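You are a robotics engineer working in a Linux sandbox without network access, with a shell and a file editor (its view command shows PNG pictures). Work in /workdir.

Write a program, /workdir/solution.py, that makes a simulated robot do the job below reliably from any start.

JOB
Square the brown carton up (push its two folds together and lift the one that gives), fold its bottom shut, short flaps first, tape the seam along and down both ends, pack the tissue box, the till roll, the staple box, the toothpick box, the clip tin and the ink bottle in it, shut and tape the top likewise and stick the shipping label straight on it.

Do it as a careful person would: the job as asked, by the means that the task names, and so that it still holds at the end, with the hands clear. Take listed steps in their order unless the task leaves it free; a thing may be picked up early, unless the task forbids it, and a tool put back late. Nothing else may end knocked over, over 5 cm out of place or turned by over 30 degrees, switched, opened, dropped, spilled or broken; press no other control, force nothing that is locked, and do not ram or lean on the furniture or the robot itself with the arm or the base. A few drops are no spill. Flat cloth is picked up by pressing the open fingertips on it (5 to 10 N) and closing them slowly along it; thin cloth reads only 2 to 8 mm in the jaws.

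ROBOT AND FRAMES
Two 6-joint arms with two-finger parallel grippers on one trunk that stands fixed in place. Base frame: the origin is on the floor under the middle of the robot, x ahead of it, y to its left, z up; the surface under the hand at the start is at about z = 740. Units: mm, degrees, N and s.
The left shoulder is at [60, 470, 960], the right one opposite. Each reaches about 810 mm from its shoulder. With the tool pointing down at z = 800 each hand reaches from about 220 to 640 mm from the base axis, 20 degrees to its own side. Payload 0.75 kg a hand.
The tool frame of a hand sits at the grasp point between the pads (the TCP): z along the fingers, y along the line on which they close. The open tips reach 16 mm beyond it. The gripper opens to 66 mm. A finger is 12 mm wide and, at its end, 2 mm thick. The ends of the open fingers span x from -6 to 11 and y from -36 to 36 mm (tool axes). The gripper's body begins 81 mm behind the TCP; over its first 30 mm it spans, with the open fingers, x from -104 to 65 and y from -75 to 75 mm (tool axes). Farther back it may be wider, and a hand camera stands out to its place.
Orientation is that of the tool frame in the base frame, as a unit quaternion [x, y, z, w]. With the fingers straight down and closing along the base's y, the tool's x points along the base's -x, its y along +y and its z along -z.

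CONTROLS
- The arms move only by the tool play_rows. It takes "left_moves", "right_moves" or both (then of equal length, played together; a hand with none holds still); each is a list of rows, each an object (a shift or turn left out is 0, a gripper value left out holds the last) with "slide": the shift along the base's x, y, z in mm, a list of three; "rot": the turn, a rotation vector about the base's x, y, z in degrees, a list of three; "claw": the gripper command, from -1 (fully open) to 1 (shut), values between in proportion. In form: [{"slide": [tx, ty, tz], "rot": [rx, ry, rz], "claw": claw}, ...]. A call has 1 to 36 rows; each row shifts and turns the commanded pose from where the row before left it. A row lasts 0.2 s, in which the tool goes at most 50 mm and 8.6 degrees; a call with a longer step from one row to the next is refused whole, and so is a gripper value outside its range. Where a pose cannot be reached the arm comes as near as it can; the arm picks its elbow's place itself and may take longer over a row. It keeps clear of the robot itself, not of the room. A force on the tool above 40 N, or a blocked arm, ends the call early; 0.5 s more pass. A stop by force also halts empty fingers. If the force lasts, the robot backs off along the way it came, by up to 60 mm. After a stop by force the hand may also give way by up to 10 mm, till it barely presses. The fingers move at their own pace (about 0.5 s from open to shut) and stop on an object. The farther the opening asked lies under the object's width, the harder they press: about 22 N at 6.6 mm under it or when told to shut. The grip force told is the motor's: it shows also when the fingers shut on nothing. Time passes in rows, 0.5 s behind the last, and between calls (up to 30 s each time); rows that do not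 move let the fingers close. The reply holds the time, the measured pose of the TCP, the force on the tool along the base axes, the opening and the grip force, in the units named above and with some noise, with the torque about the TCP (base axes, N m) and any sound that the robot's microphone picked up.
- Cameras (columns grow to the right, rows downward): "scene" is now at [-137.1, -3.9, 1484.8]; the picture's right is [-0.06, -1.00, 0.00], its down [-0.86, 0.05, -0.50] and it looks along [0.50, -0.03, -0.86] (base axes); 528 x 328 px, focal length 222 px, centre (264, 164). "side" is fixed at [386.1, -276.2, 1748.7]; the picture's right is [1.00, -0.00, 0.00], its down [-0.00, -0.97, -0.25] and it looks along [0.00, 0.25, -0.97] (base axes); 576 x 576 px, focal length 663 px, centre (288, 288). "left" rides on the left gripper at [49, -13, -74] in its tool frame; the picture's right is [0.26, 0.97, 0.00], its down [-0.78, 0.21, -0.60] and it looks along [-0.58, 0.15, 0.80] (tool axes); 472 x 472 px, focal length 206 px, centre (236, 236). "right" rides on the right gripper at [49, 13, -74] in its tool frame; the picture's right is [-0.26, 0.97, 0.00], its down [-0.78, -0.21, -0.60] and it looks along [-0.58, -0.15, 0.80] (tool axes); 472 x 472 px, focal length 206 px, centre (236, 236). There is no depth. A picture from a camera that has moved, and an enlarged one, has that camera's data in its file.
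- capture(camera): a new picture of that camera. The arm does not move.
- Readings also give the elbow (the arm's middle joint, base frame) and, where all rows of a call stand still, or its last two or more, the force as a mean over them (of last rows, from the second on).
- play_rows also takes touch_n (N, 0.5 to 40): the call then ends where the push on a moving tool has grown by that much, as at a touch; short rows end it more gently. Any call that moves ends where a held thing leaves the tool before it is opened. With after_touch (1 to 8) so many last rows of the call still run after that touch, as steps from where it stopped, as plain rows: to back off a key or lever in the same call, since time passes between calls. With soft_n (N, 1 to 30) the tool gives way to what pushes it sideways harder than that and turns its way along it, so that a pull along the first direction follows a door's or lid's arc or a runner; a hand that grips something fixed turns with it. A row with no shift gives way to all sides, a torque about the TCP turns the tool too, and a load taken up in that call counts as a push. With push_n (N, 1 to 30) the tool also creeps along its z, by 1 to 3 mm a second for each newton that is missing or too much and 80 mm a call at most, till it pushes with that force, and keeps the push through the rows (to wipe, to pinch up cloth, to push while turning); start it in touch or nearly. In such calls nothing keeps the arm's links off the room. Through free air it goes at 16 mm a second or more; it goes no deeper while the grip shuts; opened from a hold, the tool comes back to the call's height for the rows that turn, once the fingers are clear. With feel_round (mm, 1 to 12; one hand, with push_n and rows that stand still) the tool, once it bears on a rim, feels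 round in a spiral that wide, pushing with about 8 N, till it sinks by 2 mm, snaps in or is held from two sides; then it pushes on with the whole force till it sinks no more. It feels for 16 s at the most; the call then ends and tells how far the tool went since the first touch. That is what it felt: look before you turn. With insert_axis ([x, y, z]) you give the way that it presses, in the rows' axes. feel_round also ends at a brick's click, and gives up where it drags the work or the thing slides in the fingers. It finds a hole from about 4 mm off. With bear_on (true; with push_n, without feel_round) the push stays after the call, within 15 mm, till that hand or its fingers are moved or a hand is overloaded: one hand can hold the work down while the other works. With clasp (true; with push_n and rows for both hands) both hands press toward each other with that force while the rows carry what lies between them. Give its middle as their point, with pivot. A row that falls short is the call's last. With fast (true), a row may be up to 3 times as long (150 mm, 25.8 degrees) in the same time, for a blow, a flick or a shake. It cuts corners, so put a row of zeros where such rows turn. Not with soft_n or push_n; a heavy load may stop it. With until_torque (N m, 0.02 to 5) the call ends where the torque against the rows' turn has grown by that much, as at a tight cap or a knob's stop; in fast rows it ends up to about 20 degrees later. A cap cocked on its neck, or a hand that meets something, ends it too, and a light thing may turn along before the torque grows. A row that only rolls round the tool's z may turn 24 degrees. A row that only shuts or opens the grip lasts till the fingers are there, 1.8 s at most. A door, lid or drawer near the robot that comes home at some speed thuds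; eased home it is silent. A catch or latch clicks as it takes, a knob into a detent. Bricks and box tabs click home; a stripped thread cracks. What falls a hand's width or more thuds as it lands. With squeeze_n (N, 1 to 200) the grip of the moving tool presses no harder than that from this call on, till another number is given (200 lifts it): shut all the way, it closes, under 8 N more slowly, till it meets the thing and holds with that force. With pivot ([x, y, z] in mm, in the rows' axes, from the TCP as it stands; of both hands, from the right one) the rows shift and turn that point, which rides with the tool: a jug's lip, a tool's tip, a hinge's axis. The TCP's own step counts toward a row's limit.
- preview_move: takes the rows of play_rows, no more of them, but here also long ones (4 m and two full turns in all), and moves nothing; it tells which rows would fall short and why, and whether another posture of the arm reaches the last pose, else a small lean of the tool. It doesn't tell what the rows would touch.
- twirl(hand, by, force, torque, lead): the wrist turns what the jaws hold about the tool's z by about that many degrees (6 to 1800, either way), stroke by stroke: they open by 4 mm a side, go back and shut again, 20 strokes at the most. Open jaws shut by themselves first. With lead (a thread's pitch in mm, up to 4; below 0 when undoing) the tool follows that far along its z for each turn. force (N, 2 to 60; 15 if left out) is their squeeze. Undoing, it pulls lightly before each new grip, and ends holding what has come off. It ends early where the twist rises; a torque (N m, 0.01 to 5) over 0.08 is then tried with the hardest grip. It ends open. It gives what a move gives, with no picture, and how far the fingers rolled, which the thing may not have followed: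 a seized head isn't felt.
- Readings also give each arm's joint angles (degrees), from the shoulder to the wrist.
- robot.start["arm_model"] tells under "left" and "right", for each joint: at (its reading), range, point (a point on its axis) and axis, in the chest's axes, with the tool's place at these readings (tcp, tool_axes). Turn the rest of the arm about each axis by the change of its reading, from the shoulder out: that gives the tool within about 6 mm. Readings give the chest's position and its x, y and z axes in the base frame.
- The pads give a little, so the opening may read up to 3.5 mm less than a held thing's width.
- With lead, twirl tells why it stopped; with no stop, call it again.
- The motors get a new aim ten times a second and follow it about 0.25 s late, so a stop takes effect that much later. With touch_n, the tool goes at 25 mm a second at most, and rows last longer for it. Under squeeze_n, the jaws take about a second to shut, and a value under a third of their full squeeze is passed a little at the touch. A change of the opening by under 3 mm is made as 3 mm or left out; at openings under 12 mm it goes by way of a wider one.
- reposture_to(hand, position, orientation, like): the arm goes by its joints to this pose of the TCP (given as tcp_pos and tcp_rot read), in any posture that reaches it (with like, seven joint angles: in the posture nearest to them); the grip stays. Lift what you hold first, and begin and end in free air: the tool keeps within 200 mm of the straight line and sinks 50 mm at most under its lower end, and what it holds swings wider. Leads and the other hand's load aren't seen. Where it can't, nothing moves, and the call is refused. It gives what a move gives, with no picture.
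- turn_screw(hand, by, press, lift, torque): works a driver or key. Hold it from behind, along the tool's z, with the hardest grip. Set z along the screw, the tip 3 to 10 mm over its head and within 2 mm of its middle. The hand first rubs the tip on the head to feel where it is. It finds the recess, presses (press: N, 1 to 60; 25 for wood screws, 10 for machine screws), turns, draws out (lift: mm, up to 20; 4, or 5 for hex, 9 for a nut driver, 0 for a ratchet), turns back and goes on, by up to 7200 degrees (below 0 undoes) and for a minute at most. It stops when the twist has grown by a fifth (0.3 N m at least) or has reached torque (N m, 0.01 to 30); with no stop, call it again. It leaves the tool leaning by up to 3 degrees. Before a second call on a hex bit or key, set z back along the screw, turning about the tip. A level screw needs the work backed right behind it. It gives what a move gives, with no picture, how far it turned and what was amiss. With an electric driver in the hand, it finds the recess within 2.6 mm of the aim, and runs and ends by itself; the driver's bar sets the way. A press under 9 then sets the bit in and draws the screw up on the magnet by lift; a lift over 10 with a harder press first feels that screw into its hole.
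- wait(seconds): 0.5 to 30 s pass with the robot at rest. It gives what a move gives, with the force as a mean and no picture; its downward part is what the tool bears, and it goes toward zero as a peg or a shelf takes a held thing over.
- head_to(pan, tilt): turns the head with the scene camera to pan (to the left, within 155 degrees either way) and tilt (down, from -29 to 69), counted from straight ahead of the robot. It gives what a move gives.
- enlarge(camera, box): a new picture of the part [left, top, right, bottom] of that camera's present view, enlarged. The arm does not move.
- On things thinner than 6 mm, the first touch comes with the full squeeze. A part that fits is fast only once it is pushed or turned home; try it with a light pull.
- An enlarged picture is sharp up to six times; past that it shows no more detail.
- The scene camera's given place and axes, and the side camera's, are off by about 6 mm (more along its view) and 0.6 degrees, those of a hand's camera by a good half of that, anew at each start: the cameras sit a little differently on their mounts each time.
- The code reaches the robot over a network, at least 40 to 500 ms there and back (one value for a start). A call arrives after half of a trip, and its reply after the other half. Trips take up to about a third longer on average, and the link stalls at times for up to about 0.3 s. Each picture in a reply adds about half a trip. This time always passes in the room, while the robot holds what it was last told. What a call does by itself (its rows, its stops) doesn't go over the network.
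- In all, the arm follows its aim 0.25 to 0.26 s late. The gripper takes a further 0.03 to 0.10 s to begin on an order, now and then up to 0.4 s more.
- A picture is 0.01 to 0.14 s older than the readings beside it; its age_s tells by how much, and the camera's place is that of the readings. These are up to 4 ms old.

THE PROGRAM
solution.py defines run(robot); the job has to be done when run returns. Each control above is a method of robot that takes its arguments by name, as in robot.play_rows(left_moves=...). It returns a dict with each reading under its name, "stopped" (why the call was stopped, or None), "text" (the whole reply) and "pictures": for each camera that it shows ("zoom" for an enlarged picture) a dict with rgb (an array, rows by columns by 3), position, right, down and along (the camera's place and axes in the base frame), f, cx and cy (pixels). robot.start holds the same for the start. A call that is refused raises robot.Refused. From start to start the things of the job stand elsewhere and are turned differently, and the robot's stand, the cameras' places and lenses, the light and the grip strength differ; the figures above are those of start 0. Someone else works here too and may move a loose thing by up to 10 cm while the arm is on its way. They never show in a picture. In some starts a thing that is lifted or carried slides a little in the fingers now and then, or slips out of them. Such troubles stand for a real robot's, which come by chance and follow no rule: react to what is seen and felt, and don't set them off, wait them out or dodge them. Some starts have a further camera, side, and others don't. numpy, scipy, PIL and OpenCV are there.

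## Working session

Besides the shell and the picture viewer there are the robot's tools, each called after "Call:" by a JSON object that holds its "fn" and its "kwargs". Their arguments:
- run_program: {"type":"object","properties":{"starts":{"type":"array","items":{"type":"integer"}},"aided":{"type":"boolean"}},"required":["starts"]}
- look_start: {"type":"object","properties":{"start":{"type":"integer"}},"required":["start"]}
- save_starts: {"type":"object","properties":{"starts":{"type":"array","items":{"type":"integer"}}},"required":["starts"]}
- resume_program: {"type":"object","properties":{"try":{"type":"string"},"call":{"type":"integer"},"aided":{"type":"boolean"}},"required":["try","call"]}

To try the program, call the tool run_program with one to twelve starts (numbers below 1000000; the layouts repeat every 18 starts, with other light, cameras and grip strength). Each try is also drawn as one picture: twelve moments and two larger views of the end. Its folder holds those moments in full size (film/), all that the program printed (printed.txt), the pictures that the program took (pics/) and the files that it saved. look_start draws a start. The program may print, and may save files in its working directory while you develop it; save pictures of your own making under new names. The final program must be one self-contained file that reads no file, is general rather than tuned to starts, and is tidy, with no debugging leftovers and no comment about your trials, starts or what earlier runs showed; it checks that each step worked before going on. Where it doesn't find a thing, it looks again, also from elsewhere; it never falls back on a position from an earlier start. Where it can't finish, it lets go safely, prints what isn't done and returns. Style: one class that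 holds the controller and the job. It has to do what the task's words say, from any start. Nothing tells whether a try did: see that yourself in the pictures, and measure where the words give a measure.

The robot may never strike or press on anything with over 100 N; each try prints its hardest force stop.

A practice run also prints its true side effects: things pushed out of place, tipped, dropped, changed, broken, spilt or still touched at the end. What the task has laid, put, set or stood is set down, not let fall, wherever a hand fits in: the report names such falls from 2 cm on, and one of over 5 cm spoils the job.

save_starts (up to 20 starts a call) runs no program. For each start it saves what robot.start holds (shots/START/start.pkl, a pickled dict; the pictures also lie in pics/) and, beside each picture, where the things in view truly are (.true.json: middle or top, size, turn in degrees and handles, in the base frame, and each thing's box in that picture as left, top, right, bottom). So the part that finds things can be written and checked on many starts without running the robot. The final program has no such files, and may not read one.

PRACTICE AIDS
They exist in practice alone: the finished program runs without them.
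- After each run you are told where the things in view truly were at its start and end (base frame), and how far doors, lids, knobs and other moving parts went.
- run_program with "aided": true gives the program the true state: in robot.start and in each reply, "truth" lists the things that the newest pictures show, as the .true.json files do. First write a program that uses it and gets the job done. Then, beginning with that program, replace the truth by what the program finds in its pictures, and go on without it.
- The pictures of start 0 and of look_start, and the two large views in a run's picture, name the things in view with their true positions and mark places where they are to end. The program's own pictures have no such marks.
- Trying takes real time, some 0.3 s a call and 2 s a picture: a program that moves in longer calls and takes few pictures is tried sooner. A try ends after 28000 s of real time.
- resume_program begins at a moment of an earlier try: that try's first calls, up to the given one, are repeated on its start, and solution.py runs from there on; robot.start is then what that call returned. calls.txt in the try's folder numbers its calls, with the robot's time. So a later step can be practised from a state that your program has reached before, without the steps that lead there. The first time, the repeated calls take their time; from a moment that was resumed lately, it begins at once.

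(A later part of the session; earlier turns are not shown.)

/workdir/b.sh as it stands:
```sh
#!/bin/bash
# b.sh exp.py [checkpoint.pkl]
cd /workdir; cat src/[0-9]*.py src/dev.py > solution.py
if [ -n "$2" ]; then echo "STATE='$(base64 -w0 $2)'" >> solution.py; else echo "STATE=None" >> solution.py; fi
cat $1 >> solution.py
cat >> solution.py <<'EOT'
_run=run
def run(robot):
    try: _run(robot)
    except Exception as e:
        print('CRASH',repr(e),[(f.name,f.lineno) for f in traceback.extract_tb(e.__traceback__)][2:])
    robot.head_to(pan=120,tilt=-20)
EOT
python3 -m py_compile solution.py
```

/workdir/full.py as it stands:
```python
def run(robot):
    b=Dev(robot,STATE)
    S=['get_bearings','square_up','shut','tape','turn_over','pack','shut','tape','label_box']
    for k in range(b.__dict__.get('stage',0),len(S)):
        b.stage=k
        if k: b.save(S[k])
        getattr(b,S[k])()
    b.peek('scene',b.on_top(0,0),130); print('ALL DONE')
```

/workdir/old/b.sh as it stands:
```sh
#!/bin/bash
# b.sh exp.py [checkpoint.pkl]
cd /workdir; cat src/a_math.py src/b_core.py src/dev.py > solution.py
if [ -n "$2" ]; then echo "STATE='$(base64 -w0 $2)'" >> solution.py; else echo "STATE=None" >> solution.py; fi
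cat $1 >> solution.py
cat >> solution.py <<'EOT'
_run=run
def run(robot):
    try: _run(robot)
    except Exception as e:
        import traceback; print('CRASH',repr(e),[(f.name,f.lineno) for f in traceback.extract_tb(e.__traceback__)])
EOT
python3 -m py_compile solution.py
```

```bash
cd /workdir && cat src/7_tape.py src/8_pack.py src/9_label.py
```

```text
    # ---- taping ----

    def taping(self, along, across, up, lean):
        """The gun's pose with its roller at a place by the seam and its handle leaning ahead."""
        u, v, _ = self.box.R.T
        R = axes(v, Z * sin(lean) - u * cos(lean))
        return self.on_top(along, across, up) - R @ ROLLER, R

    def hold_flap(self):
        """The left hand holds the near flap down, out of the gun's way; tells at what angle to hold the gun."""
        guns = [self.taping(*step[:4]) for step in PASSING + TAPING + CUTTING[:4]]
        ways = [(-angle / 4, [holding_gun(*gun, angle, 15) for gun in guns], angle) for angle in range(-55, -19, 5)]
        angle = self.choose("right", "tape the seam", ways, touching=("carton",), others=[PARK], opening=22)
        beside = [self.posture["right"]] + [self.inverse("right", *holding_gun(*gun, angle, 15)) for gun in guns[::2]]
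        self.things["taping"], ways = [block for gun in guns for block in gun_blocks(*gun)], []
        for off, tilt, roll in product(range(20, 71, 10), range(40, 66, 5), range(0, 360, 30)):
            pose = tip_at(self.on_top(-30, -54, 3), self.box.R @ Rz(off) @ leaning(X, tilt, Y) @ Rz(roll))
            ways.append((off / 10 + tilt / 5, [pose] * len(beside), pose))
        pose = self.choose("left", "hold the carton", ways, want=15, opening=6, touching=("carton",), others=beside)
        del self.things["taping"]
        self.go("left", moved(pose, 30 * Z), 6)
        self.settle("left", within=2)
        self.move("left", *pose, step=8)
        self.push["left"] = -13 * Z
        self.stay("left")
        self.leave_seam("right")
        return angle

    def leave_seam(self, h):
        if self.push[h].any():
            self.ease(h)
            self.move(h, *backed(moved(self.goal[h], 25 * Z), 30))

    def raising(self, place, tilts, *grasp):
        """The tool poses that hold the lying gun by its handle and raise it on its nose."""
        p, R = vec(*place[:2], TABLE + 37), Rz(place[2])
        return [holding_gun(p + R @ (NOSE - Ry(rise) @ NOSE), R @ Ry(rise), 90 - rise - tilt, *grasp)
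                for rise, tilt in zip(range(0, 61, 10), np.linspace(*tilts, 7))]

    def carry_gun(self, p, R):
        """Takes the tool to have this pose in the gun's axes."""
        self.held["right"], self.point["right"] = carried(GUN_BALLS, -p @ R, R.T), (ROLLER - p) @ R
        self.load["right"], self.grasp = (GUN_WEIGHT * Z, (GUN_MIDDLE - p) @ R), (p, R)

    def holding(self, p, G, give=0.0):
        """The tool pose that has the held gun at p, G, if it gives by some degrees in the jaws."""
        return p + G @ (GRIP + Rz(give) @ (self.grasp[0] - GRIP)), G @ Rz(give) @ self.grasp[1]

    def pinch(self):
        """Where the jaws hold the gun, in its axes, and the fingers' angle to its handle."""
        return self.grasp[0] + 3 * self.grasp[1][:, 2], -heading(self.grasp[1][::2, 2])

    def find_grasp(self):
        """Looks how the gun sits in the hand."""
        (tcp, R), (p, S) = self.pose("right"), self.grasp

        def gun(x):
            G = R @ S.T @ turn(x[3:])
            return tcp + R @ S.T @ (GRIP - p) + G @ (x[:3] - GRIP), G

        view = self.zoom(gun(np.zeros(6))[0], 150)
        for guesses in (np.outer((-4, 0, 4), np.eye(6)[5]), product((-20, 0, 20), [0], [0], (-14, 0, 14), range(-30, 31, 10), [0])):
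            quality, x = self.locate("tape gun", view, lambda x: posed(GUN, *gun(x)), guesses, (4, 3, 3, 3, 3, 2))
            if quality > 0.45:
                p, G = gun(x)
                return self.carry_gun((tcp - p) @ G, G.T @ R)
        raise Trouble("the tape gun is not in the hand")

    def hang_gun(self, tilts, angle=0):
        """Tilts the hand step by step till the gun's weight has swung it to an angle to the fingers."""
        ways = []
        for x, spin in product((400, 460, 520), (0, 20, 35, 50)):
            poses = [(vec(x, np.clip(self.gun[1], -560, -480), 1080), Rz(spin) @ leaning(X, tilt, Y)) for tilt in tilts]
            ways.append((spin / 10 + norm(poses[0][0] - self.goal["right"][0]) / 20, poses, poses))
        for tilt, pose in zip(tilts, self.choose("right", "hang the gun", ways, touching=("table", "gun board", "sheet"))):
            self.move("right", *pose, step=15, swing=3)
            at, now = self.pinch()
            self.carry_gun(*tip_at(at, Ry(np.clip(now + tilt, -30, 30) - now - tilt) @ self.grasp[1], (0, 0, 3)))
            self.find_grasp()
            if self.pinch()[1] < angle + 2:
                break

    def take_gun(self, angle):
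        ways = []
        for tilts in product((0, 10, 20), (15, 30)):
            poses = self.raising(self.gun, tilts)
            poses.append(moved(poses[-1], (-30, 0, 70)))
            ways.append((sum(tilts) / 5, poses, poses))
        poses = self.choose("right", "the tape gun", ways, opening=60, touching=("tape gun", "table", "gun board"))
        self.go("right", backed(poses[0], 50), 60)
        self.settle("right", within=3)
        self.make_sure("tape gun", self.find_gun)
        self.move("right", *poses[0], step=12)
        self.settle("right")
        if not 17 < self.grip("right", 0) < 26:
            self.grip("right", 60)
            self.move("right", *backed(poses[0], 70))
            self.find_gun()
            raise Moved("the fingers miss the tape gun's handle")
        del self.things["tape gun"]
        self.carry_gun(*holding_gun(np.zeros(3), np.eye(3), 15))
        self.follow({"right": poses[1:]}, step=14)
        self.hang_gun(range(18 - angle, 49 - angle, 5), angle)

    def put_gun_back(self):
        self.hang_gun([-15])
        (ahead, _, high), angle = self.pinch()[0] - GRIP, self.pinch()[1]
        poses = self.raising(self.gun_home, (10, 30 - angle), -ahead, high - 7)[::-1]
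        self.move("right", *moved(poses[0], 25 * Z), step=15, swing=3)
        self.settle("right", within=3)
        self.held["right"], self.load["right"], self.point["right"] = np.zeros((0, 4)), np.zeros((2, 3)), vec(0, 0, TIP)
        self.follow({"right": poses}, step=10, swing=3, hold=1)
        self.settle("right")
        self.grip("right", 60)
        self.move("right", *backed(poses[-1], 70), step=15)
        self.find_gun()

    def roll(self, along, across, up, lean, ahead, down):
        """Rolls the gun to a place, pushing ahead or down, and looks where it has got to; tells what was heard."""
        push, (p, G) = vec(ahead, 0, -down), self.taping(along, across, up, lean)
        self.push["right"], give = self.box.R @ push, -ahead * cos(lean - 8) * 1.6
        more = 90 - heading(self.grasp[1][:, 1]) if self.give and not give else give - self.give
        pose = self.holding(p + self.box.R @ (self.felt * (push != 0) + self.steer), G, more)
        if self.move("right", *pose, step=5 if push.any() else 8, swing=1.2 if push.any() else 2):
            raise Trouble("the tape gun was stopped")
        heard = str(self.last.get("heard"))
        behind = (pose[0] + pose[1] @ self.point["right"] - self.tip("right")) @ self.box.R - self.steer
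        self.steer, self.give = np.clip(self.steer + 0.6 * behind, -15, 15) * (push == 0), give
        self.find_grasp()
        self.felt = np.clip((self.tip("right") - self.on_top(along, across, up)) @ self.box.R, -8, 8) * (push != 0)
        return heard

    def tape_seam(self):
        """Rolls the tape up the left end, along the seam and down the right end, and cuts it."""
        self.go("right", self.holding(*self.taping(*PASSING[0][:4])))
        for steps in (PASSING[1:3], PASSING[3:]):
            self.settle("right", within=2)
            self.find_grasp()
            self.follow({"right": [self.holding(*self.taping(*step[:4])) for step in steps]}, step=18)
        self.settle("right", within=1)
        self.find_grasp()
        self.felt, self.steer, self.give = np.zeros(3), np.zeros(3), 0
        for step in TAPING:
            self.roll(*step)
        for step in CUTTING:
            if self.roll(*step).endswith("snap"):
                break
        self.ease("right")
        self.follow({"right": [moved(self.goal["right"], self.box.R @ by) for by in ((35, 0, 10), (80, 0, 60))]})

    def bare_length(self):
        """How many mm of the seam and of the ends' upper parts show no tape."""
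        bare = 0
        for out in (0, -1, 1):
            if out:
                h, marks = HANDS[out > 0], [self.on_top(out * (LONG + BOARD), 0, -down) for down in range(12, 41, 2)]
                view = self.glance(h, self.on_top(out * 220, -40, 90), marks[-1])
                self.park(h)
            else:
                view, marks = self.zoom(self.on_top(0, 0), 130), [self.on_top(along, 0) for along in range(-100, 101, 2)]
            across = np.array(marks)[:, None] + np.outer((-12, -6, 6, 12), self.box.R[:, 1])
            seen = sample(likeness(view, "tape"), project(view, across)).mean(1)
            print('tape', out, ''.join(str(int(9 * s)) for s in seen)); self.dump('tape', view=view, marks=across)
            bare += 2 * (seen < 0.3).sum()
        return bare

    def tape(self):
        for _ in range(1):
            angle = self.hold_flap()
            self.attempt(self.take_gun, angle)
            self.find_box(self.box._replace(upper=(90, 90, 52, 90)))
            self.tape_seam()
            self.leave_seam("left")
            self.put_gun_back()
            self.park(*HANDS)
            self.find_box()
            if self.bare_length() < 10:
                return

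    # ---- turning the carton over and packing it ----

    def lay_down(self):
        """Clasps the carton's ends and rolls it onto its back wall; the left fingertips are the pivot."""
        box, frames, paths = self.box, [], {}
        for roll, lift in ((0, 0), (0, 18), *((roll, 22) for roll in range(15, 91, 15)), (90, 0)):
            middle = box.middle + np.maximum(0, (420, self.gun[1] + 322, 0) - box.middle) * roll / 90
            frames.append((vec(*middle[:2], TABLE + 131 * cos(roll) + 84 * sin(roll) + lift), box.R @ Rx(-roll)))
        for h, opening, rolls in (("left", 0, (0, -20)), ("right", 48, (-6, 4))):
            out, ways = side(h) * X, []
            for roll, lean in product(rolls, (78, 84)):
                R = Rx(roll) @ leaning(-out, lean, -side(h) * Y)
                poses = [tip_at(middle + B @ (out * (LONG + BOARD + 1) + (0, -45, 10)), (B if opening else box.R) @ R)
                         for middle, B in frames]
                poses = [backed(poses[0], 20), *poses, backed(poses[-1], 20)]
                ways.append((-lean, poses, poses))
            del self.things["carton"]
            paths[h] = self.choose(h, "clasp the carton", ways, opening=opening)
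            self.expect(*box.upper)
            self.go(h, paths[h][0], opening)
        self.settle(*HANDS, within=2)
        self.make_sure("carton", self.find_box)
        self.follow({h: paths[h][1:2] for h in HANDS}, step=6)
        self.push = {h: -side(h) * box.R[:, 0] * 8 for h in HANDS}
        self.stay(*HANDS)
        self.follow({h: paths[h][2:-1] for h in HANDS}, step=10, swing=4, hold=1)
        self.ease()
        self.follow({h: paths[h][-1:] for h in HANDS}, step=8)
        self.box = Box(frames[-1][0], box.R @ Rx(90), lower=(90,) * 4)
        self.expect(0, 0, 0, 0)
        self.park(*HANDS)
        self.find_box(box)

    def turn_over(self):
        for _ in range(4):
            with suppress(Moved):
                self.lay_down()
            if lies(self.box):
                return self.stand_at(PACKING_PLACE)
        raise Trouble("the carton does not turn over")

    def grasps(self, name, place, slew=0):
        """A thing's place with each yaw at which the jaws can take it, or slew it round a little, and the cost of that."""
        if is_round(name):
            return [(0, place + (0, 0, spin, 0)) for spin in range(0, 360, 20)]
        return [(abs(off) * 2, place + (0, 0, spin + off, 0)) for spin in (0, 180) for off in {-slew, 0, slew}]

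    def carry(self, h, name, ends, tilts, rise, slew=0):
        """Takes one of the goods to one of some places, each (cost, place); tells whether it got there."""
        good, jaws = GOODS[name], min(66, GOODS[name].width + 26)
        shape, ways = self.things.pop(name), []
        where = dict(want=14, least=3, touching=("table", "goods board"))
        for tilt in tilts:
            takes = [(cost, [take, moved(take, 85 * Z)], (place, take))
                     for cost, place in self.grasps(name, self.goods[name], slew) for take in [taking(name, *place, tilt)]]
            puts = [(cost, [moved(put, rise), put], (place, put)) for cost, place in ends for put in [taking(name, *place, tilt)]]
            a, take = self.rate(h, takes, opening=jaws, **where)
            b, put = self.rate(h, puts if take else [], opening=good.width + 9, **where)
            ways.append((a + b + abs(tilt) / 5, take, put, tilt))
        self.things[name] = shape
        cost, *way = min(ways, key=lambda way: way[0])
        if cost == np.inf:
            raise NoWay(f"the {h} hand finds no way to carry the {name}")
        (start, take), (end, put), tilt = way
        self.go(h, moved(take, 60 * Z), jaws)
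        self.move(h, *moved(take, 40 * Z), step=15)
        start = start + self.look_closer(h, name)
        take = taking(name, *start, tilt)
        self.move(h, *moved(take, 24 * Z), step=15)
        self.settle(h)
        self.move(h, *take, step=9)
        self.settle(h, within=2.5)
        arrived = abs(self.grip(h, 0, squeeze_n=10) + 1 - good.width) < 5
        if arrived:
            del self.things[name]
            self.held[h] = carried(good_balls(name, *start), -take[0] @ take[1], take[1].T)
            self.move(h, *moved(take, 85 * Z), step=15)
            self.go(h, moved(put, rise))
            self.settle(h, within=3)
            self.move(h, *moved(put, 22 * Z), step=15)
            self.settle(h)
            self.move(h, *put, step=6)
            self.goods[name], self.things[name], self.held[h] = end, good_blocks(name, *end), np.zeros((0, 4))
        self.grip(h, good.width + 9 if arrived else jaws, squeeze_n=200)
        self.shift(h, rise if arrived else 60 * Z, step=15)
        return arrived

    def pass_on(self, name):
        """The left hand sets one of the goods down beside the carton, where the right hand reaches it."""
        good, spots = GOODS[name], []
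        for along, across in product(range(-170, -261, -15), range(-150, 61, 30)):
            x, y, _ = self.on_top(along, across)
            if x > self.edge + 60 and self.floor_room([(0, 0)], (x, y, 0), name) > good.size[0] / 2 + 15:
                for yaw in range(0, 360, 20):
                    qs = [self.inverse("right", *taking(name, x, y, yaw, TABLE + up, STOWING_TILT)) for up in (0, 85)]
                    if min(map(slack, qs)) > 4:
                        room = self.room("right", qs, 66, ("table", name)).min()
                        spots.append((max(0, 25 - room) ** 2 / 5 + max(0, 20 - slack(qs[0])), vec(x, y, yaw, TABLE)))
        if is_round(name):
            spots = {tuple(spot[:2]): (cost, spot) for cost, spot in sorted(spots, key=lambda c: -c[0])}.values()
        ends = [(cost, end) for cost, spot in spots if cost < 80 for _, end in self.grasps(name, spot)]
        return self.carry("left", name, ends, (-25, -12, 0, 15, 30, 40, 48), 70 * Z, 0.7 * (66 - good.width))

    def swivel(self, name):
        """Pushes one end of a box that lies across the left arm's reach, so that it turns."""
        (x, y, yaw, foot), (a, b, c), ways = self.goods[name], GOODS[name].size, []
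        across = abs(wrap(yaw - heading(vec(x, y, 0) - shoulder("left")), 180)) > 58 and not is_round(name)
        for spin, end, tilt in product((90, -90), (1, -1), (30, 38, 46)) if across else ():
            C, R = Rz(yaw + spin), Rz(yaw + spin + 20 * end) @ leaning(X, tilt, Y)
            poses = [tip_at(vec(x, y, foot + c - 13) + C @ (ahead - b / 2, end * (a / 2 - 8), up), R)
                     for ahead, up in ((-16, 60), (-16, 0), (24, 0), (10, 60))]
            ways.append((tilt / 5, poses + [taking(name, x, y, yaw + spin + 30 * end, foot, 44)], (poses, end)))
        poses, end = self.choose("left", f"turn the {name}", ways, least=3, opening=0, touching=(name, "goods board", "table"))
        self.go("left", poses[0], 0)
        self.settle("left")
        self.follow({"left": poses[1:]}, step=6)
        self.goods[name] = vec(x, y, yaw - 45 * end, foot)

    def stow(self, name):
        (along, across, yaw), on = GOODS[name].berth, GOODS[name].on
        foot = TABLE + 2 * BOARD + (GOODS[on].size[2] if on else 0)
        berth = vec(*self.on_top(along, across)[:2], heading(self.box.R[:, 0]) + yaw, foot)
        if self.carry("right", name, [(0, berth)], [STOWING_TILT], Z * (TABLE + 205 - foot)):
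            self.packed.append(name)

    def pack_next(self):
        """Stows the next of the goods, or else does what brings that nearer."""
        name, *later = (name for name in GOODS if name not in self.packed)
        later.sort(key=lambda other: norm((self.goods[other] - self.goods[name])[:2]))
        steps = [(self.stow, name), (self.pass_on, name), (self.swivel, name)]
        for step, thing in steps + [(self.pass_on, other) for other in later]:
            with suppress(NoWay):
                return step(thing)
        raise Trouble(f"no hand reaches the {name}")

    def pack(self):
        for _ in range(30):
            self.park(*HANDS)
            self.find_box()
            if len(self.packed) == len(GOODS):
                self.things = {name: blocks for name, blocks in self.things.items() if name not in GOODS}
                return
            self.bring(PACKING_PLACE)
            for name in GOODS.keys() - self.packed:
                self.find_good(name)
            with suppress(Moved):
                self.pack_next()
        raise Trouble("the goods do not stay in the fingers")

    # ---- the label ----

    def plan_label(self):
        """The left hand's poses for peeling and for laying the label, and the label's place on a long flap."""
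        start, ways = vec(*self.label[:2], FEED) + Rz(self.label[2]) @ (0, PINCH - 57, 0), []
        for skew, flip in product(range(-70, 71, 5), (1, -1)):
            peels, lays = [], []
            for dip in (15, 20, 25):
                pose = tip_at(start, leaning(Rz(self.label[2] + skew) @ Y, 90 - dip, flip * Z))
                poses = [backed(pose, 35), pose] + [moved(pose, Rz(self.label[2]) @ by) for by in PEELING]
                peels.append((abs(dip - 15), poses, poses))
            for spin, along, across in product((-90, 90), (0, -12, -24, -36), (-40, 40)):
                p, R = self.on_top(along, across), self.box.R @ Rz(spin)
                poses = [tip_at(p + R @ (0, *at), R @ Rx(-20) @ axes(Rz(skew) @ Y, flip * Z)) for at in LAYING]
                lays.append((across / 20 - along / 6, poses + [backed(poses[-1], 45)], (poses, p, R)))
            a, peel = self.rate("left", peels, want=14, least=2, opening=20, touching=("label",))
            b, lay = self.rate("left", lays, want=14, least=2, opening=12, touching=("carton",))
            ways.append((a + b + (skew / 12) ** 2, peel, lay))
        cost, peel, lay = min(ways, key=lambda way: way[0])
        if cost == np.inf:
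            raise NoWay("the left hand finds no way to bring the label to the carton")
        return peel, *lay

    def find_held_label(self, p, R):
        """How far the label in the left hand is beside its place on the carton and turned from it, as the right hand sees it."""
        view, tip = self.see("right"), self.tip("left")
        quality, x = self.locate("carton", view, lambda x: drooping(tip, R, *x), [(0, 0, yaw, 30, 34, 38) for yaw in range(-24, 25, 8)],
                                 (4, 4, 4, 5, 6, 8), likeness(view, "white", "card"))
        if quality < 0.4:
            raise Moved("the label is not in the hand")
        box = self.fit_box(view, self.box, spread=(4, 4, 0.01, 0.01, 0.01))[1]
        print('held label', round(quality, 2), x, box.middle - self.box.middle); self.dump('label', view=view, tip=tip, R=R, x=x, box=tuple(box))
        return (tip - p + self.box.middle - box.middle) @ R[:, 0] + x[0], x[2]

    def dab(self, pose):
        self.move("right", *moved(pose, 14 * Z), step=15)
        self.move("right", *pose, step=5)
        self.push["right"] = -8 * Z
        self.stay("right", hold=2)

    def stick_label(self):
        self.find_label()
        self.find_box()
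        peel, lay, p, R = self.plan_label()
        self.go("left", peel[0], 20)
        self.settle("left")
        self.make_sure("label", self.find_label)
        self.move("left", *peel[1], step=8)
        self.settle("left")
        self.grip("left", 0)
        self.follow({"left": peel[2:]}, step=10)
        self.held["left"] = carried(np.array([(x, y, -0.7 * y, 16) for x in (-25, 25) for y in (25, 50, 75)]),
                                    vec(0, 0, TIP), lay[0][1].T @ R)
        self.go("left", lay[0])
        self.settle("left")
        self.held["left"], ways = np.zeros((0, 4)), []
        for tilt, flip in product(range(-40, 41, 8), (1, -1)):
            S = leaning(-R[:, 1], tilt, -flip * R[:, 0])
            poses = [tip_at(p + R @ at, S) for at in ((0, 58, 110), (0, 38, 0))]
            ways.append((abs(tilt - 20) / 4 - 10 * flip, poses, poses))
        over, press = self.choose("right", "the label", ways, opening=40, touching=("carton",))
        self.go("right", over, 40)
        aside, yaw = self.find_held_label(p, R)
        lay = [tip_at(tcp + S[:, 2] * TIP - aside * R[:, 0], Rz(-yaw) @ S) for tcp, S in lay]
        self.move("left", *lay[0])
        self.settle("left", within=1)
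        self.follow({"left": lay[1:]}, step=5)
        self.dab(press)
        self.grip("left", 12)
        self.follow({"left": [backed(lay[-1], 45), moved(backed(lay[-1], 70), 60 * Z)]}, step=8)
        for back in (38, 76):
            self.ease()
            self.shift("right", 14 * Z)
            self.dab(moved(press, -back * R[:, 1]))
        self.leave_seam("right")
        self.park(*HANDS)

    # ---- the job ----

    def attempt(self, step, *args):
        """Takes a step; and again if the thing that it is about has moved."""
        for _ in range(3):
            with suppress(Moved):
                return step(*args)
        return step(*args)

    def get_bearings(self):
        self.swing_to({h: PARK for h in HANDS})
        self.calibrate()
        self.survey()

    def label_box(self):
        self.attempt(self.stick_label)
```

```bash
cd /workdir && ./b.sh full.py runs/102_start15/ck_132.pkl && ls runs | tail -8 && cat tools/rolls.py && cat tools/ed.py && cat tools/L.py
```

```text
100_start10
101_start10
102_start12
102_start14
102_start15
102_start17
102_start19
102_start28
import re,sys
cols=[]
for d in sys.argv[1:]:
    c=[]
    for l in open(f'/workdir/runs/{d}/log.txt'):
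        m=re.match(r'\[(\d+)\] (\S+ \S+ \S+ \S+) \S+ \S+ at \[(.*?)\] lean (\S+) a=(\S+) pin \[(.*?)\] wag \[(.*?)\] q=(\S+).* st \[(.*?)\] (.*)',l)
        if m: j=lambda s:','.join(s.split()); c.append((m[2],f"{j(m[3])} L{m[4]} a{m[5]} p{m[6].split()[0]} w{m[7].split()[1]} s{j(m[9])} {m[10].replace('rip','R').replace('snap','SNAP')}"))
    cols.append(c)
for k in range(max(map(len,cols))):
    print(next(c[k][0] for c in cols if k<len(c)),'|',' | '.join(c[k][1] if k<len(c) else '' for c in cols))
def sub(f,a,b,n=1):
    f='/workdir/src/'+f+'.py'; s=open(f).read(); assert s.count(a)>=1,(f,a); open(f,'w').write(s.replace(a,b) if n==0 else s.replace(a,b,n))
def cut(f,a,b,new):
    f='/workdir/src/'+f+'.py'; s=open(f).read(); i=s.index(a); j=s.index(b,i+1) if b else len(s); open(f,'w').write(s[:i]+new+s[j:])
import glob,pickle,json,sys,os,time
sys.path.insert(0,'/workdir/tools')
from mont import mont
_src=''.join(open(f).read() for f in sorted(glob.glob('/workdir/src/[0-9]*.py')))
open('/workdir/out/lib.py','w').write(_src)
exec(compile(_src,'/workdir/out/lib.py','exec'))
np.set_printoptions(precision=1,suppress=True,linewidth=200)
A=vec
def bgr(v): return np.ascontiguousarray(np.clip(v.rgb if hasattr(v,'rgb') else v,0,255).astype(np.uint8)[:,:,::-1])
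def dots(im,uv,col=(0,255,0),r=1):
    for q in np.reshape(uv,(-1,2)):
        if abs(q).max()<5000: cv2.circle(im,(int(round(q[0]*8)),int(round(q[1]*8))),int(r*8),col,-1,cv2.LINE_AA,3)
    return im
def V(t): return View(t[0].astype(np.float32),*t[1:])
def load(f): return pickle.load(open(f,'rb'))
def draw(im,view,solids,col=(0,255,0),clutter=((),()),step=5,k=1):
    m,n,o=seen_edges(view,solids,step,clutter); return dots(im,(project(view,placed(solids,m))+.5)*k-.5,col,.7)
def big(v,k): return cv2.resize(bgr(v),None,fx=k,fy=k,interpolation=cv2.INTER_CUBIC)
def tag(im,t): cv2.putText(im,str(t),(3,15),0,.5,(0,255,255)); return im
import zlib
class Off(Packer):
    def __init__(s,f):
        d=load(f); s.d=d; s.__dict__.update(pickle.loads(zlib.decompress(d['state']))); s.view=V(d['view']); s.args=d['args']
        if 'box' in s.__dict__: s.box=Box(*s.box)
        s.fits=[]
    def zoom(s,*a): return s.view
    def see(s,*a): return s.view
    def views(s,*a): yield s.view
    def locate(s,name,view,shape,*a,**k):
        r=super().locate(name,view,shape,*a,**k); s.fits.append((r[0],r[1],shape)); return r
    def pic(s,k=1):
        q,x,shape=max(s.fits,key=lambda f:f[0]); return tag(draw(big(s.view,k),s.view,shape(x),k=k),f'{q:.2f}')
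def grid(ims,cols=3):
    h,w=max(i.shape[0] for i in ims),max(i.shape[1] for i in ims); o=np.zeros((h*-(-len(ims)//cols),w*cols,3),np.uint8)
    for k,i in enumerate(ims): o[k//cols*h:k//cols*h+i.shape[0],k%cols*w:k%cols*w+i.shape[1]]=i
    cv2.imwrite('/workdir/out/m.png',o)
```

```bash
cd /workdir && cat src/2_sight.py
```

```text
# Solids, as the cameras see them. A solid is a convex prism: the corners of its lower and of its upper face.

def prism(polygon, low, high):
    return np.array([[(x, y, z) for x, y in polygon] for z in (low, high)], float)


def slab(x, y, length, width, low, high):
    return prism(vec(x, y) + np.array([(1, 1), (-1, 1), (-1, -1), (1, -1)]) * (length / 2, width / 2), low, high)


def drum(x, y, radius, low, high):
    turns = np.linspace(0, 360, 12 + int(radius / 2), endpoint=False)
    return prism([(x + radius * cos(a), y + radius * sin(a)) for a in turns], low, high)


def solids_of(blocks):
    return [middle + slab(0, 0, 2, 2, -1, 1) * half @ R.T for R, middle, half in blocks]


def posed(solids, p, R):
    return [p + solid @ R.T for solid in solids]


GUN = [slab(-86, -17.4, 127.5, 20, -14.5, 14.5), drum(*REEL[:2], 53.7, -24, 24), drum(*REEL[:2], 38, 0, 24.4),
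       drum(*ROLLER[:2], 12, -27, 27), prism([(-38, -33), (151, -52), (70, 21.3), (-38, 23.7)], -29, -27)]
LABEL, FEEDER = slab(0, 0, 76, 114, 0, 0.5), slab(0, 30.5, 118.5, 107.5, -75, -2)


def at_place(solids, x, y, yaw, foot):
    return posed(solids, vec(x, y, foot), Rz(yaw))


def drooping(p, R, aside, ahead, yaw, *droops):
    """The label as it hangs from fingertips at p, R: three strips, each with its own droop."""
    strips, p = [], p + R @ (aside, 0, 0)
    for k, droop in enumerate(droops):
        S = R @ Rz(yaw) @ Rx(-droop)
        p = p + S[:, 1] * (38 if k else 38 - PINCH + ahead)
        strips += posed([slab(0, -19, 76, 38, 0, 0.2)], p, S)
    return strips


def good_solids(name):
    a, b, c = GOODS[name].size
    if GOODS[name].width < b:
        return [drum(0, 0, a / 2, 0, 39), drum(0, 0, GOODS[name].width / 2, 50, c)]
    return [drum(0, 0, a / 2, 0, c) if is_round(name) else slab(0, 0, a, b, 0, c)]


def good_colours(name):
    return [GOODS[name].colour, "card"] + ["grey"] * (not is_round(name))


def first_hit(solids, origin, directions):
    """The multiple of each direction at which its ray meets a solid, and the normal there."""
    nearest, facing = np.full(len(directions), 1e9), np.zeros((len(directions), 3))
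    for low, high in solids:
        up = high[0] - low[0]
        normals = np.vstack([np.cross(np.roll(low, -1, 0) - low, up), up, -up])
        normals /= np.linalg.norm(normals, axis=1, keepdims=True)
        slope = normals @ directions.T + 1e-12
        reach = ((np.vstack([low, high[0], low[0]]) - origin) * normals).sum(1)[:, None] / slope
        enter, leave = np.where(slope < 0, reach, 0), np.where(slope > 0, reach, 1e9).min(0)
        hit = (enter.max(0) < np.minimum(leave, nearest)) & (enter.max(0) > 0)
        nearest[hit], facing[hit] = enter[:, hit].max(0), normals[enter[:, hit].argmax(0)]
    return nearest, facing


def edge_marks(solids, step):
    """Marks along the solids' edges: the numbers of an edge's two corners and the part of the way between them."""
    ends, first = [], 0
    for n in (solid.shape[1] for solid in solids):
        ends += [(first + a, first + b) for i in range(n) for a, b in ((i, (i + 1) % n), (n + i, n + (i + 1) % n), (i, n + i))]
        first += 2 * n
    lengths = np.linalg.norm(np.diff(np.vstack([solid.reshape(-1, 3) for solid in solids])[ends], axis=1)[:, 0], axis=1)
    return np.array([(a, b, (k + 0.5) / count) for (a, b), count in zip(ends, np.ceil((lengths - 3.6) / step))
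                     for k in range(int(count))])


def placed(solids, marks, on=0.0):
    a, b = np.vstack([solid.reshape(-1, 3) for solid in solids])[marks[:, :2].T.astype(int)]
    return a + (b - a) * (marks[:, 2:] + on)


# Pictures. A view is a picture with its camera's place p and axes R (right, down, along).

View = namedtuple("View", "rgb p R f centre")


def balance(picture):
    """The gains that make the table grey in a camera's pictures."""
    pixels = np.asarray(picture["rgb"], float).reshape(-1, 3)
    grey = pixels[(np.ptp(pixels, axis=1) < 0.22 * pixels.max(1)) & (pixels.max(1) > 70)]
    grey = np.median(grey / grey.mean(1, keepdims=True), 0) if len(grey) > 999 else np.ones(3)
    return 1 / grey


def view_of(picture, gains=1):
    R = Rotation.from_matrix(np.column_stack([picture[k] for k in ("right", "down", "along")])).as_matrix()
    rgb = cv2.GaussianBlur(np.float32(np.asarray(picture["rgb"]) * gains), (0, 0), 0.6)
    return View(rgb, vec(*picture["position"]), R, picture["f"], vec(picture["cx"], picture["cy"]) - 0.5)


def nudged(view, by):
    return view._replace(p=view.p + by[:3], R=turn(by[3:]) @ view.R)


def project(view, points):
    d = (points - view.p) @ view.R
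    return view.centre + view.f * d[..., :2] / np.maximum(d[..., 2:], 1)


def rays(view, pixels):
    return np.concatenate([(pixels - view.centre) / view.f, np.ones_like(pixels[..., :1])], -1) @ view.R.T


def on_level(view, pixels, z):
    d = rays(view, pixels)
    return view.p + d * (z - view.p[2]) / d[..., 2:]


def shown(view, pixels, border=3):
    return ((pixels > border) & (pixels < np.array(view.rgb.shape[1::-1]) - 1 - border)).all(-1)


def sample(image, pixels):
    """The image's values at an array of pixels; 0 outside."""
    grid = np.clip(pixels, -9, 9999).astype(np.float32).reshape(-1, pixels.shape[-2], 2)
    return cv2.remap(image, grid, None, cv2.INTER_LINEAR).reshape(pixels.shape[:-1] + image.shape[2:])


def level_grid(middle, reach, z, step):
    """The points of a level square, with x along the rows and y along the columns."""
    run = np.arange(-reach, reach + step / 2, step)
    return np.stack(np.broadcast_arrays(middle[0] + run[:, None], middle[1] + run, z), -1)


def warmth(rgb):
    """About 0.18 on card and wood, about 0 on grey."""
    return (rgb[..., 0] - rgb[..., 2]) / (rgb.sum(-1) + 25)


def seen_edges(view, solids, step, clutter=((), ())):
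    """The marks on the edges that a view shows, their outward normals in the picture, and which are on the outline.

    The clutter is the solids and the balls that may hide them."""
    marks = edge_marks(solids, step)
    at, depth = project(view, placed(solids, marks)), (placed(solids, marks) - view.p) @ view.R[:, 2]
    along = project(view, placed(solids, marks, 0.01)) - at + 1e-9
    normal = along[:, ::-1] * (-1, 1) / np.linalg.norm(along, axis=1, keepdims=True)
    (a, face_a), (b, face_b) = (first_hit(solids, view.p, rays(view, at + k * normal)) for k in (0.01, -0.01))
    normal[a < b] *= -1
    keep = shown(view, at) & (np.minimum(a, b) > depth - 1.5) & ((np.abs(a - b) > 2.5) | ((face_a * face_b).sum(1) < 0.8))
    keep &= first_hit(clutter[0], view.p, rays(view, at))[0] > depth - 6
    if len(clutter[1]):
        far = (clutter[1][:, :3] - view.p) @ view.R[:, 2]
        behind = cdist(at, project(view, clutter[1][:, :3])) < view.f * (clutter[1][:, 3] + 4) / far
        keep &= ~(behind & (far < depth[:, None]) & (far > 25)).any(1)
    return marks[keep], normal[keep], np.maximum(a, b)[keep] > 1e8


# Colours: the hue and how far it may be off, and the least and most saturation and brightness.
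COLOURS = {"card": (26, 10, 0.22, 0.64, 0.15, 9), "grey": (0, 360, -1, 0.07, 0.35, 1.3), "white": (0, 360, -1, 0.16, 1.2, 9),
           "tape": (30, 12, 0.66, 2, 0.3, 9), "red": (0, 14, 0.5, 2, 0.2, 9), "yellow": (47, 10, 0.45, 2, 0.2, 9),
           "green": (155, 35, 0.1, 2, 0.3, 9), "blue": (212, 10, 0.18, 2, 0.4, 9), "ink": (232, 10, 0.45, 2, 0.2, 9)}


def likeness(view, colour, *ground):
    """How much each pixel has of a colour, from 0 to 1, less what it has of the colours of the ground."""
    h, s, v = cv2.split(cv2.cvtColor(view.rgb, cv2.COLOR_RGB2HSV))
    v = v / max(30, np.percentile(v[::4, ::4], 65))

    def share(hue, off, pale, deep, dark, bright):
        within = [(off - np.abs(wrap(h - hue))) / 6, (s - pale) / 0.08, (deep - s) / 0.08, (v - dark) / 0.2, (bright - v) / 0.2]
        return np.clip(np.min(within, 0) + 0.5, 0, 1)

    return np.float32(share(*COLOURS[colour]) - sum(share(*COLOURS[other]) for other in ground))


def edge_profiles(view, at, normal, run, tint):
    """How sharp an edge runs across each normal at each distance, from 0 to 1; less where the tint is not inside it."""
    sideways = normal[:, ::-1] * (-1, 1)
    lines = at[:, None] + run[:, None] * normal[:, None]
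    strips = np.array([sample(view.rgb, lines + k * sideways[:, None]) for k in (-1.5, 0, 1.5)])
    across = np.linalg.norm(gaussian_filter1d(strips.mean(0), 1.2, axis=1, order=1), axis=2) * 2
    along = np.linalg.norm(strips[0] - strips[2], axis=2) / 3
    sharp = np.maximum(0, across - along) / (gaussian_filter1d(strips[1].mean(2), 6, axis=1) + 30)
    peaks = (across == maximum_filter1d(across, 3, axis=1)) * shown(view, lines) * sharp / (sharp + 0.03)
    inside = 1 if tint is None else sample(tint, lines - 2.5 * normal[:, None])
    return peaks * (0.8 + 0.2 * inside) + np.minimum(inside, 0) * (0.2 + 0.5 * peaks)


def fit(view, shape, guess, spread, tint=None, clutter=((), ())):
    """The numbers near a guess for which a shape's edges lie on the picture's, and how well, from 0 to 1."""
    x, spread, dice = np.array(guess, float), np.array(spread, float), np.random.default_rng(0)
    step = max(4, np.ptp(np.hstack(shape(x)), axis=(0, 1)).max() / 22)
    for scale, width in ((1, 4), (0.35, 2.2), (0.12, 1.5)):
        marks, normal, outer = seen_edges(view, shape(x), step, clutter)
        if len(marks) < 20:
            return 0.0, x
        at, weight = project(view, placed(shape(x), marks)), (1 + outer) / ((1 + outer).sum() + 12)
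        slopes = np.array([((project(view, placed(shape(x + d), marks)) - at) * normal).sum(1) * 100 for d in np.diag(spread / 100)])
        reach = int(np.clip(2.5 * scale * np.linalg.norm(slopes, axis=0).max(), 6, 60))
        run, tent = np.arange(-reach, reach + 0.1, 0.5), -(np.arange(-8, 9) / 2 / width) ** 2
        profiles = grey_dilation(edge_profiles(view, at, normal, run, tint), structure=tent[None])
        mean, scatter = np.zeros(len(x)), np.eye(len(x)) * scale ** 2
        for count in (1500, 500, 300, 200, 200, 200):
            tries = dice.multivariate_normal(mean, scatter, count)
            cells = np.clip(2 * (tries @ slopes + reach) + 0.5, 0, 4 * reach).astype(int)
            scores = profiles[np.arange(len(at)), cells] @ weight
            best = tries[np.argsort(0.003 * ((tries + (x - guess) / spread) ** 2).sum(1) - scores)[:24]]
            mean, scatter = best[:8].mean(0), np.cov(best.T) + scatter / 8
        x = x + mean * spread
    return float(scores.max()), x


def spots(view, tint, z):
    """The places on a level at which a view shows much of a tint, the likeliest first."""
    grid = level_grid((450, -150), 600, z, 4)
    amount = cv2.GaussianBlur(sample(np.maximum(tint, 0), project(view, grid)), (0, 0), 3)
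    peaks = (amount == cv2.dilate(amount, np.ones((9, 9)))) & (amount > 0.12)
    return grid[peaks][np.argsort(-amount[peaks])]


def card_edges(view, at, normal, reach):
    """Where card gives way to grey along each normal, and whether it does."""
    run = np.arange(-reach - 3, reach + 3.1, 0.5)
    strip = sample(view.rgb, at[:, None] + run[:, None] * normal[:, None])
    warm = warmth(strip)
    fall = -gaussian_filter1d(warm, 1.5, axis=1, order=1)
    i, j = np.arange(len(at)), fall[:, 6:-6].argmax(1) + 6
    found = (warm[i, j - 6] - warm[i, j + 6] > 0.08) & (strip[i, j + 6].mean(1) > 0.3 * strip[i, j - 6].mean(1))
    a, b, c = fall[i, j - 1], fall[i, j], fall[i, j + 1]
    return at + normal * (run[j] + 0.5 * np.clip((a - c) / (2 * (a - 2 * b + c) - 1e-9), -1, 1))[:, None], found


def register(view, place):
    """The view moved till it sees the flat carton at a place, and that pose's covariance; or None."""
    def outline(view, step):
        marks, normal, outer = seen_edges(view, solids, step)
        outer &= first_hit(solids, view.p, rays(view, project(view, placed(solids, marks)) + 8 * normal))[0] > 1e8
        return placed(solids, marks[outer]), normal[outer]

    solids = solids_of(flat_carton(*place))
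    points, normal = outline(view, 16)
    if len(points) < 30:
        return None
    at = project(view, points)
    probes = rays(view, np.array([at - 7 * normal, at + 7 * normal]))
    turns = np.stack(np.meshgrid(*[np.arange(-12, 13, 2.0)] * 3), -1).reshape(-1, 3)
    turned = np.einsum("snj,tji->tsni", probes, Rotation.from_rotvec(np.radians(turns)).as_matrix())
    card = np.clip((warmth(view.rgb) - 0.09) / 0.05, -1, 1) * (view.rgb.mean(2) > 40)
    votes = sample(card, project(view, view.p + turned)).mean(2)
    by = np.r_[0, 0, 0, turns[np.argmax(votes[:, 0] - votes[:, 1])]]
    for reach in (10, 7, 5, 3, 3):
        points, normal = outline(nudged(view, by), 8)
        if len(points) < 50:
            return None
        edge, found = card_edges(view, project(nudged(view, by), points), normal, reach)

        def misses(x):
            return np.r_[((project(nudged(view, x), points) - edge) * normal).sum(1)[found], x[:3] / 25, x[3:] / 8]

        fit = least_squares(misses, by, loss="cauchy", f_scale=max(0.5, reach / 8))
        by = fit.x
    miss = np.abs(fit.fun[:-6])
    if (miss < 0.7).sum() < 60 or np.median(miss) > 0.3:
        return None
    return nudged(view, by), np.linalg.inv(fit.jac.T @ fit.jac)


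def best_match(image, patterns):
    """The pattern that best matches an image somewhere: score, key, and the place of its middle."""
    found = []
    for key, pattern in patterns.items():
        _, score, _, (col, row) = cv2.minMaxLoc(cv2.matchTemplate(image, pattern.astype(np.float32), cv2.TM_CCORR))
        found.append((score, key, (row + len(pattern) // 2, col + len(pattern) // 2)))
    return max(found)


def find_flat_carton(view):
    """The rough place of the flat carton in a view of the table, or None."""
    grid, around = level_grid((480, -150), 560, TABLE + 8, 4), level_grid((0, 0), 256, 0, 4)
    card = np.clip((warmth(sample(view.rgb, project(view, grid))) - 0.09) / 0.05, -1, 1)
    patterns = {}
    for yaw in range(-150, -29, 3):
        out = (np.abs(around @ Rz(yaw))[..., :2] - (185, 130)).max(2)
        inner, outer = out < 0, (out > 0) & (out < 20)
        patterns[yaw] = inner / inner.sum() - outer / outer.sum()
    score, yaw, cell = best_match(card, patterns)
    return np.r_[(grid[cell] - Rz(yaw)[:, 0] * SHORT)[:2], yaw] if score > 1.1 else None


def table_edge(view, y):
    """How far ahead the table's top begins, or comes into view, at some y."""
    ahead, steps = np.arange(180, 400, 2.0), []
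    for slant in range(-10, 11):
        line = vec(0, y, TABLE) + np.outer(np.arange(-350, 350, 5), Rz(slant)[:, 1])
        near, far = (np.log(20 + sample(view.rgb, project(view, line + X * (ahead[:, None, None] + d))).mean(2)) for d in (-4, 4))
        steps.append(np.percentile(far - near, 35, axis=1))
    step = np.max(steps, 0)
    return ahead[(step == maximum_filter1d(step, 5)) & (step >= min(0.12, step.max()))].max()
```

Call:
{"fn": "resume_program", "kwargs": {"try": "102_start15", "call": 132, "aided": true}}

```text
start 15: the program ran to its end; ended at 921 s after 542 calls; force stops 0; side effects: none; picture: runs/103_start15/film.png
truly, at the start (base frame, mm): brown carton middle [454.0, -94.0, 742.0], turned -97.0 degrees; tissue box middle [477.0, 318.0, 768.0], turned -26.0 degrees; brown carton inside top [410.0, -88.0, 823.0], turned -97.0 degrees; till roll middle [408.0, 178.0, 776.0], turned -116.0 degrees; staple box middle [390.0, 361.0, 761.0], turned -26.0 degrees; toothpick box middle [321.0, 222.0, 763.0], turned -26.0 degrees; clip tin middle [355.0, 291.0, 762.0], turned -116.0 degrees; ink bottle middle [442.0, 248.0, 779.0], turned -116.0 degrees; shipping label middle [545.0, 197.0, 823.0], turned -116.0 degrees; brown carton left bottom flap middle [370.0, -58.0, 748.0], turned to 0.0 degrees (shut 90.0, open 0.0); brown carton front bottom flap middle [363.0, -82.0, 742.0], turned to 0.0 degrees (shut 90.0, open 0.0); brown carton back bottom flap middle [344.0, -241.0, 751.0], turned to 0.0 degrees (shut 90.0, open 0.0); brown carton left wall middle [457.0, -69.0, 748.0], turned to 2.0 degrees (shut 90.0, open 0.0); brown carton back wall middle [434.0, -252.0, 751.0], turned to 178.0 degrees (shut 90.0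, open 0.0); goods board middle [474.0, 233.0, 744.0], turned -116.0 degrees; brown carton left top flap middle [544.0, -79.0, 748.0], turned to 0.0 degrees (shut 90.0, open 0.0)
truly, at the end (base frame, mm): tissue box middle [477.0, 318.0, 768.0], turned -26.0 degrees; brown carton inside top [404.0, -196.0, 748.0], turned -96.0 degrees; till roll middle [408.0, 178.0, 776.0], turned -116.0 degrees; staple box middle [386.0, -149.0, 760.0], turned -53.0 degrees; toothpick box middle [383.0, -146.0, 788.0], turned -52.0 degrees; clip tin middle [355.0, 291.0, 762.0], turned -116.0 degrees; ink bottle middle [442.0, 248.0, 779.0], turned -116.0 degrees; shipping label middle [545.0, 197.0, 823.0], turned -116.0 degrees; goods board middle [474.0, 233.0, 744.0], turned -116.0 degrees; label feeder middle [568.0, 186.0, 785.0], turned -116.0 degrees; brown carton right top flap middle [393.0, -304.0, 880.0], turned to 0.0 degrees (shut 90.0, open 0.0); red tape gun middle [442.0, -438.0, 777.0], turned -2.0 degrees; tape gun board middle [454.0, -444.0, 744.0], turned -92.0 degrees; brown carton right wall middle [393.0, -304.0, 792.0], turned to 88.9 degrees (shut 90.0, open 0.0); brown carton back top flap middle [323.0, -191.0, 884.0], turned to 1.2 degrees (shut 90.0, open 0.0); brown carton left wall middle [414.0, -92.0, 792.0], turned to 88.9 degrees (shut 90.0, open 0.0)
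truly, parts that move: brown carton left bottom flap turns from 90 (shut) to 0 (open) degrees: 0 at the start, -0.2 to 99.6 on the way, 89.9 at the end; brown carton front bottom flap turns from 90 (shut) to 0 (open) degrees: 0 at the start, -1 to 90.3 on the way, 90.2 at the end; brown carton back bottom flap turns from 90 (shut) to 0 (open) degrees: 0 at the start, -8.9 to 90.3 on the way, 90.2 at the end; brown carton left wall turns from 90 (shut) to 0 (open) degrees: 2 at the start, 2 to 135 on the way, 88.9 at the end; brown carton back wall turns from 90 (shut) to 0 (open) degrees: 178 at the start, 45 to 178 on the way, 91.1 at the end; brown carton left top flap turns from 90 (shut) to 0 (open) degrees: 0 at the start, -1.2 to 0 on the way, -0.9 at the end; brown carton front top flap turns from 90 (shut) to 0 (open) degrees: 0 at the start, -7.3 to 0.5 on the way, 0.3 at the end; brown carton back top flap turns from 90 (shut) to 0 (open) degrees: 0 at the start, -0.1 to 4 on the way, 1.2 at the end
```

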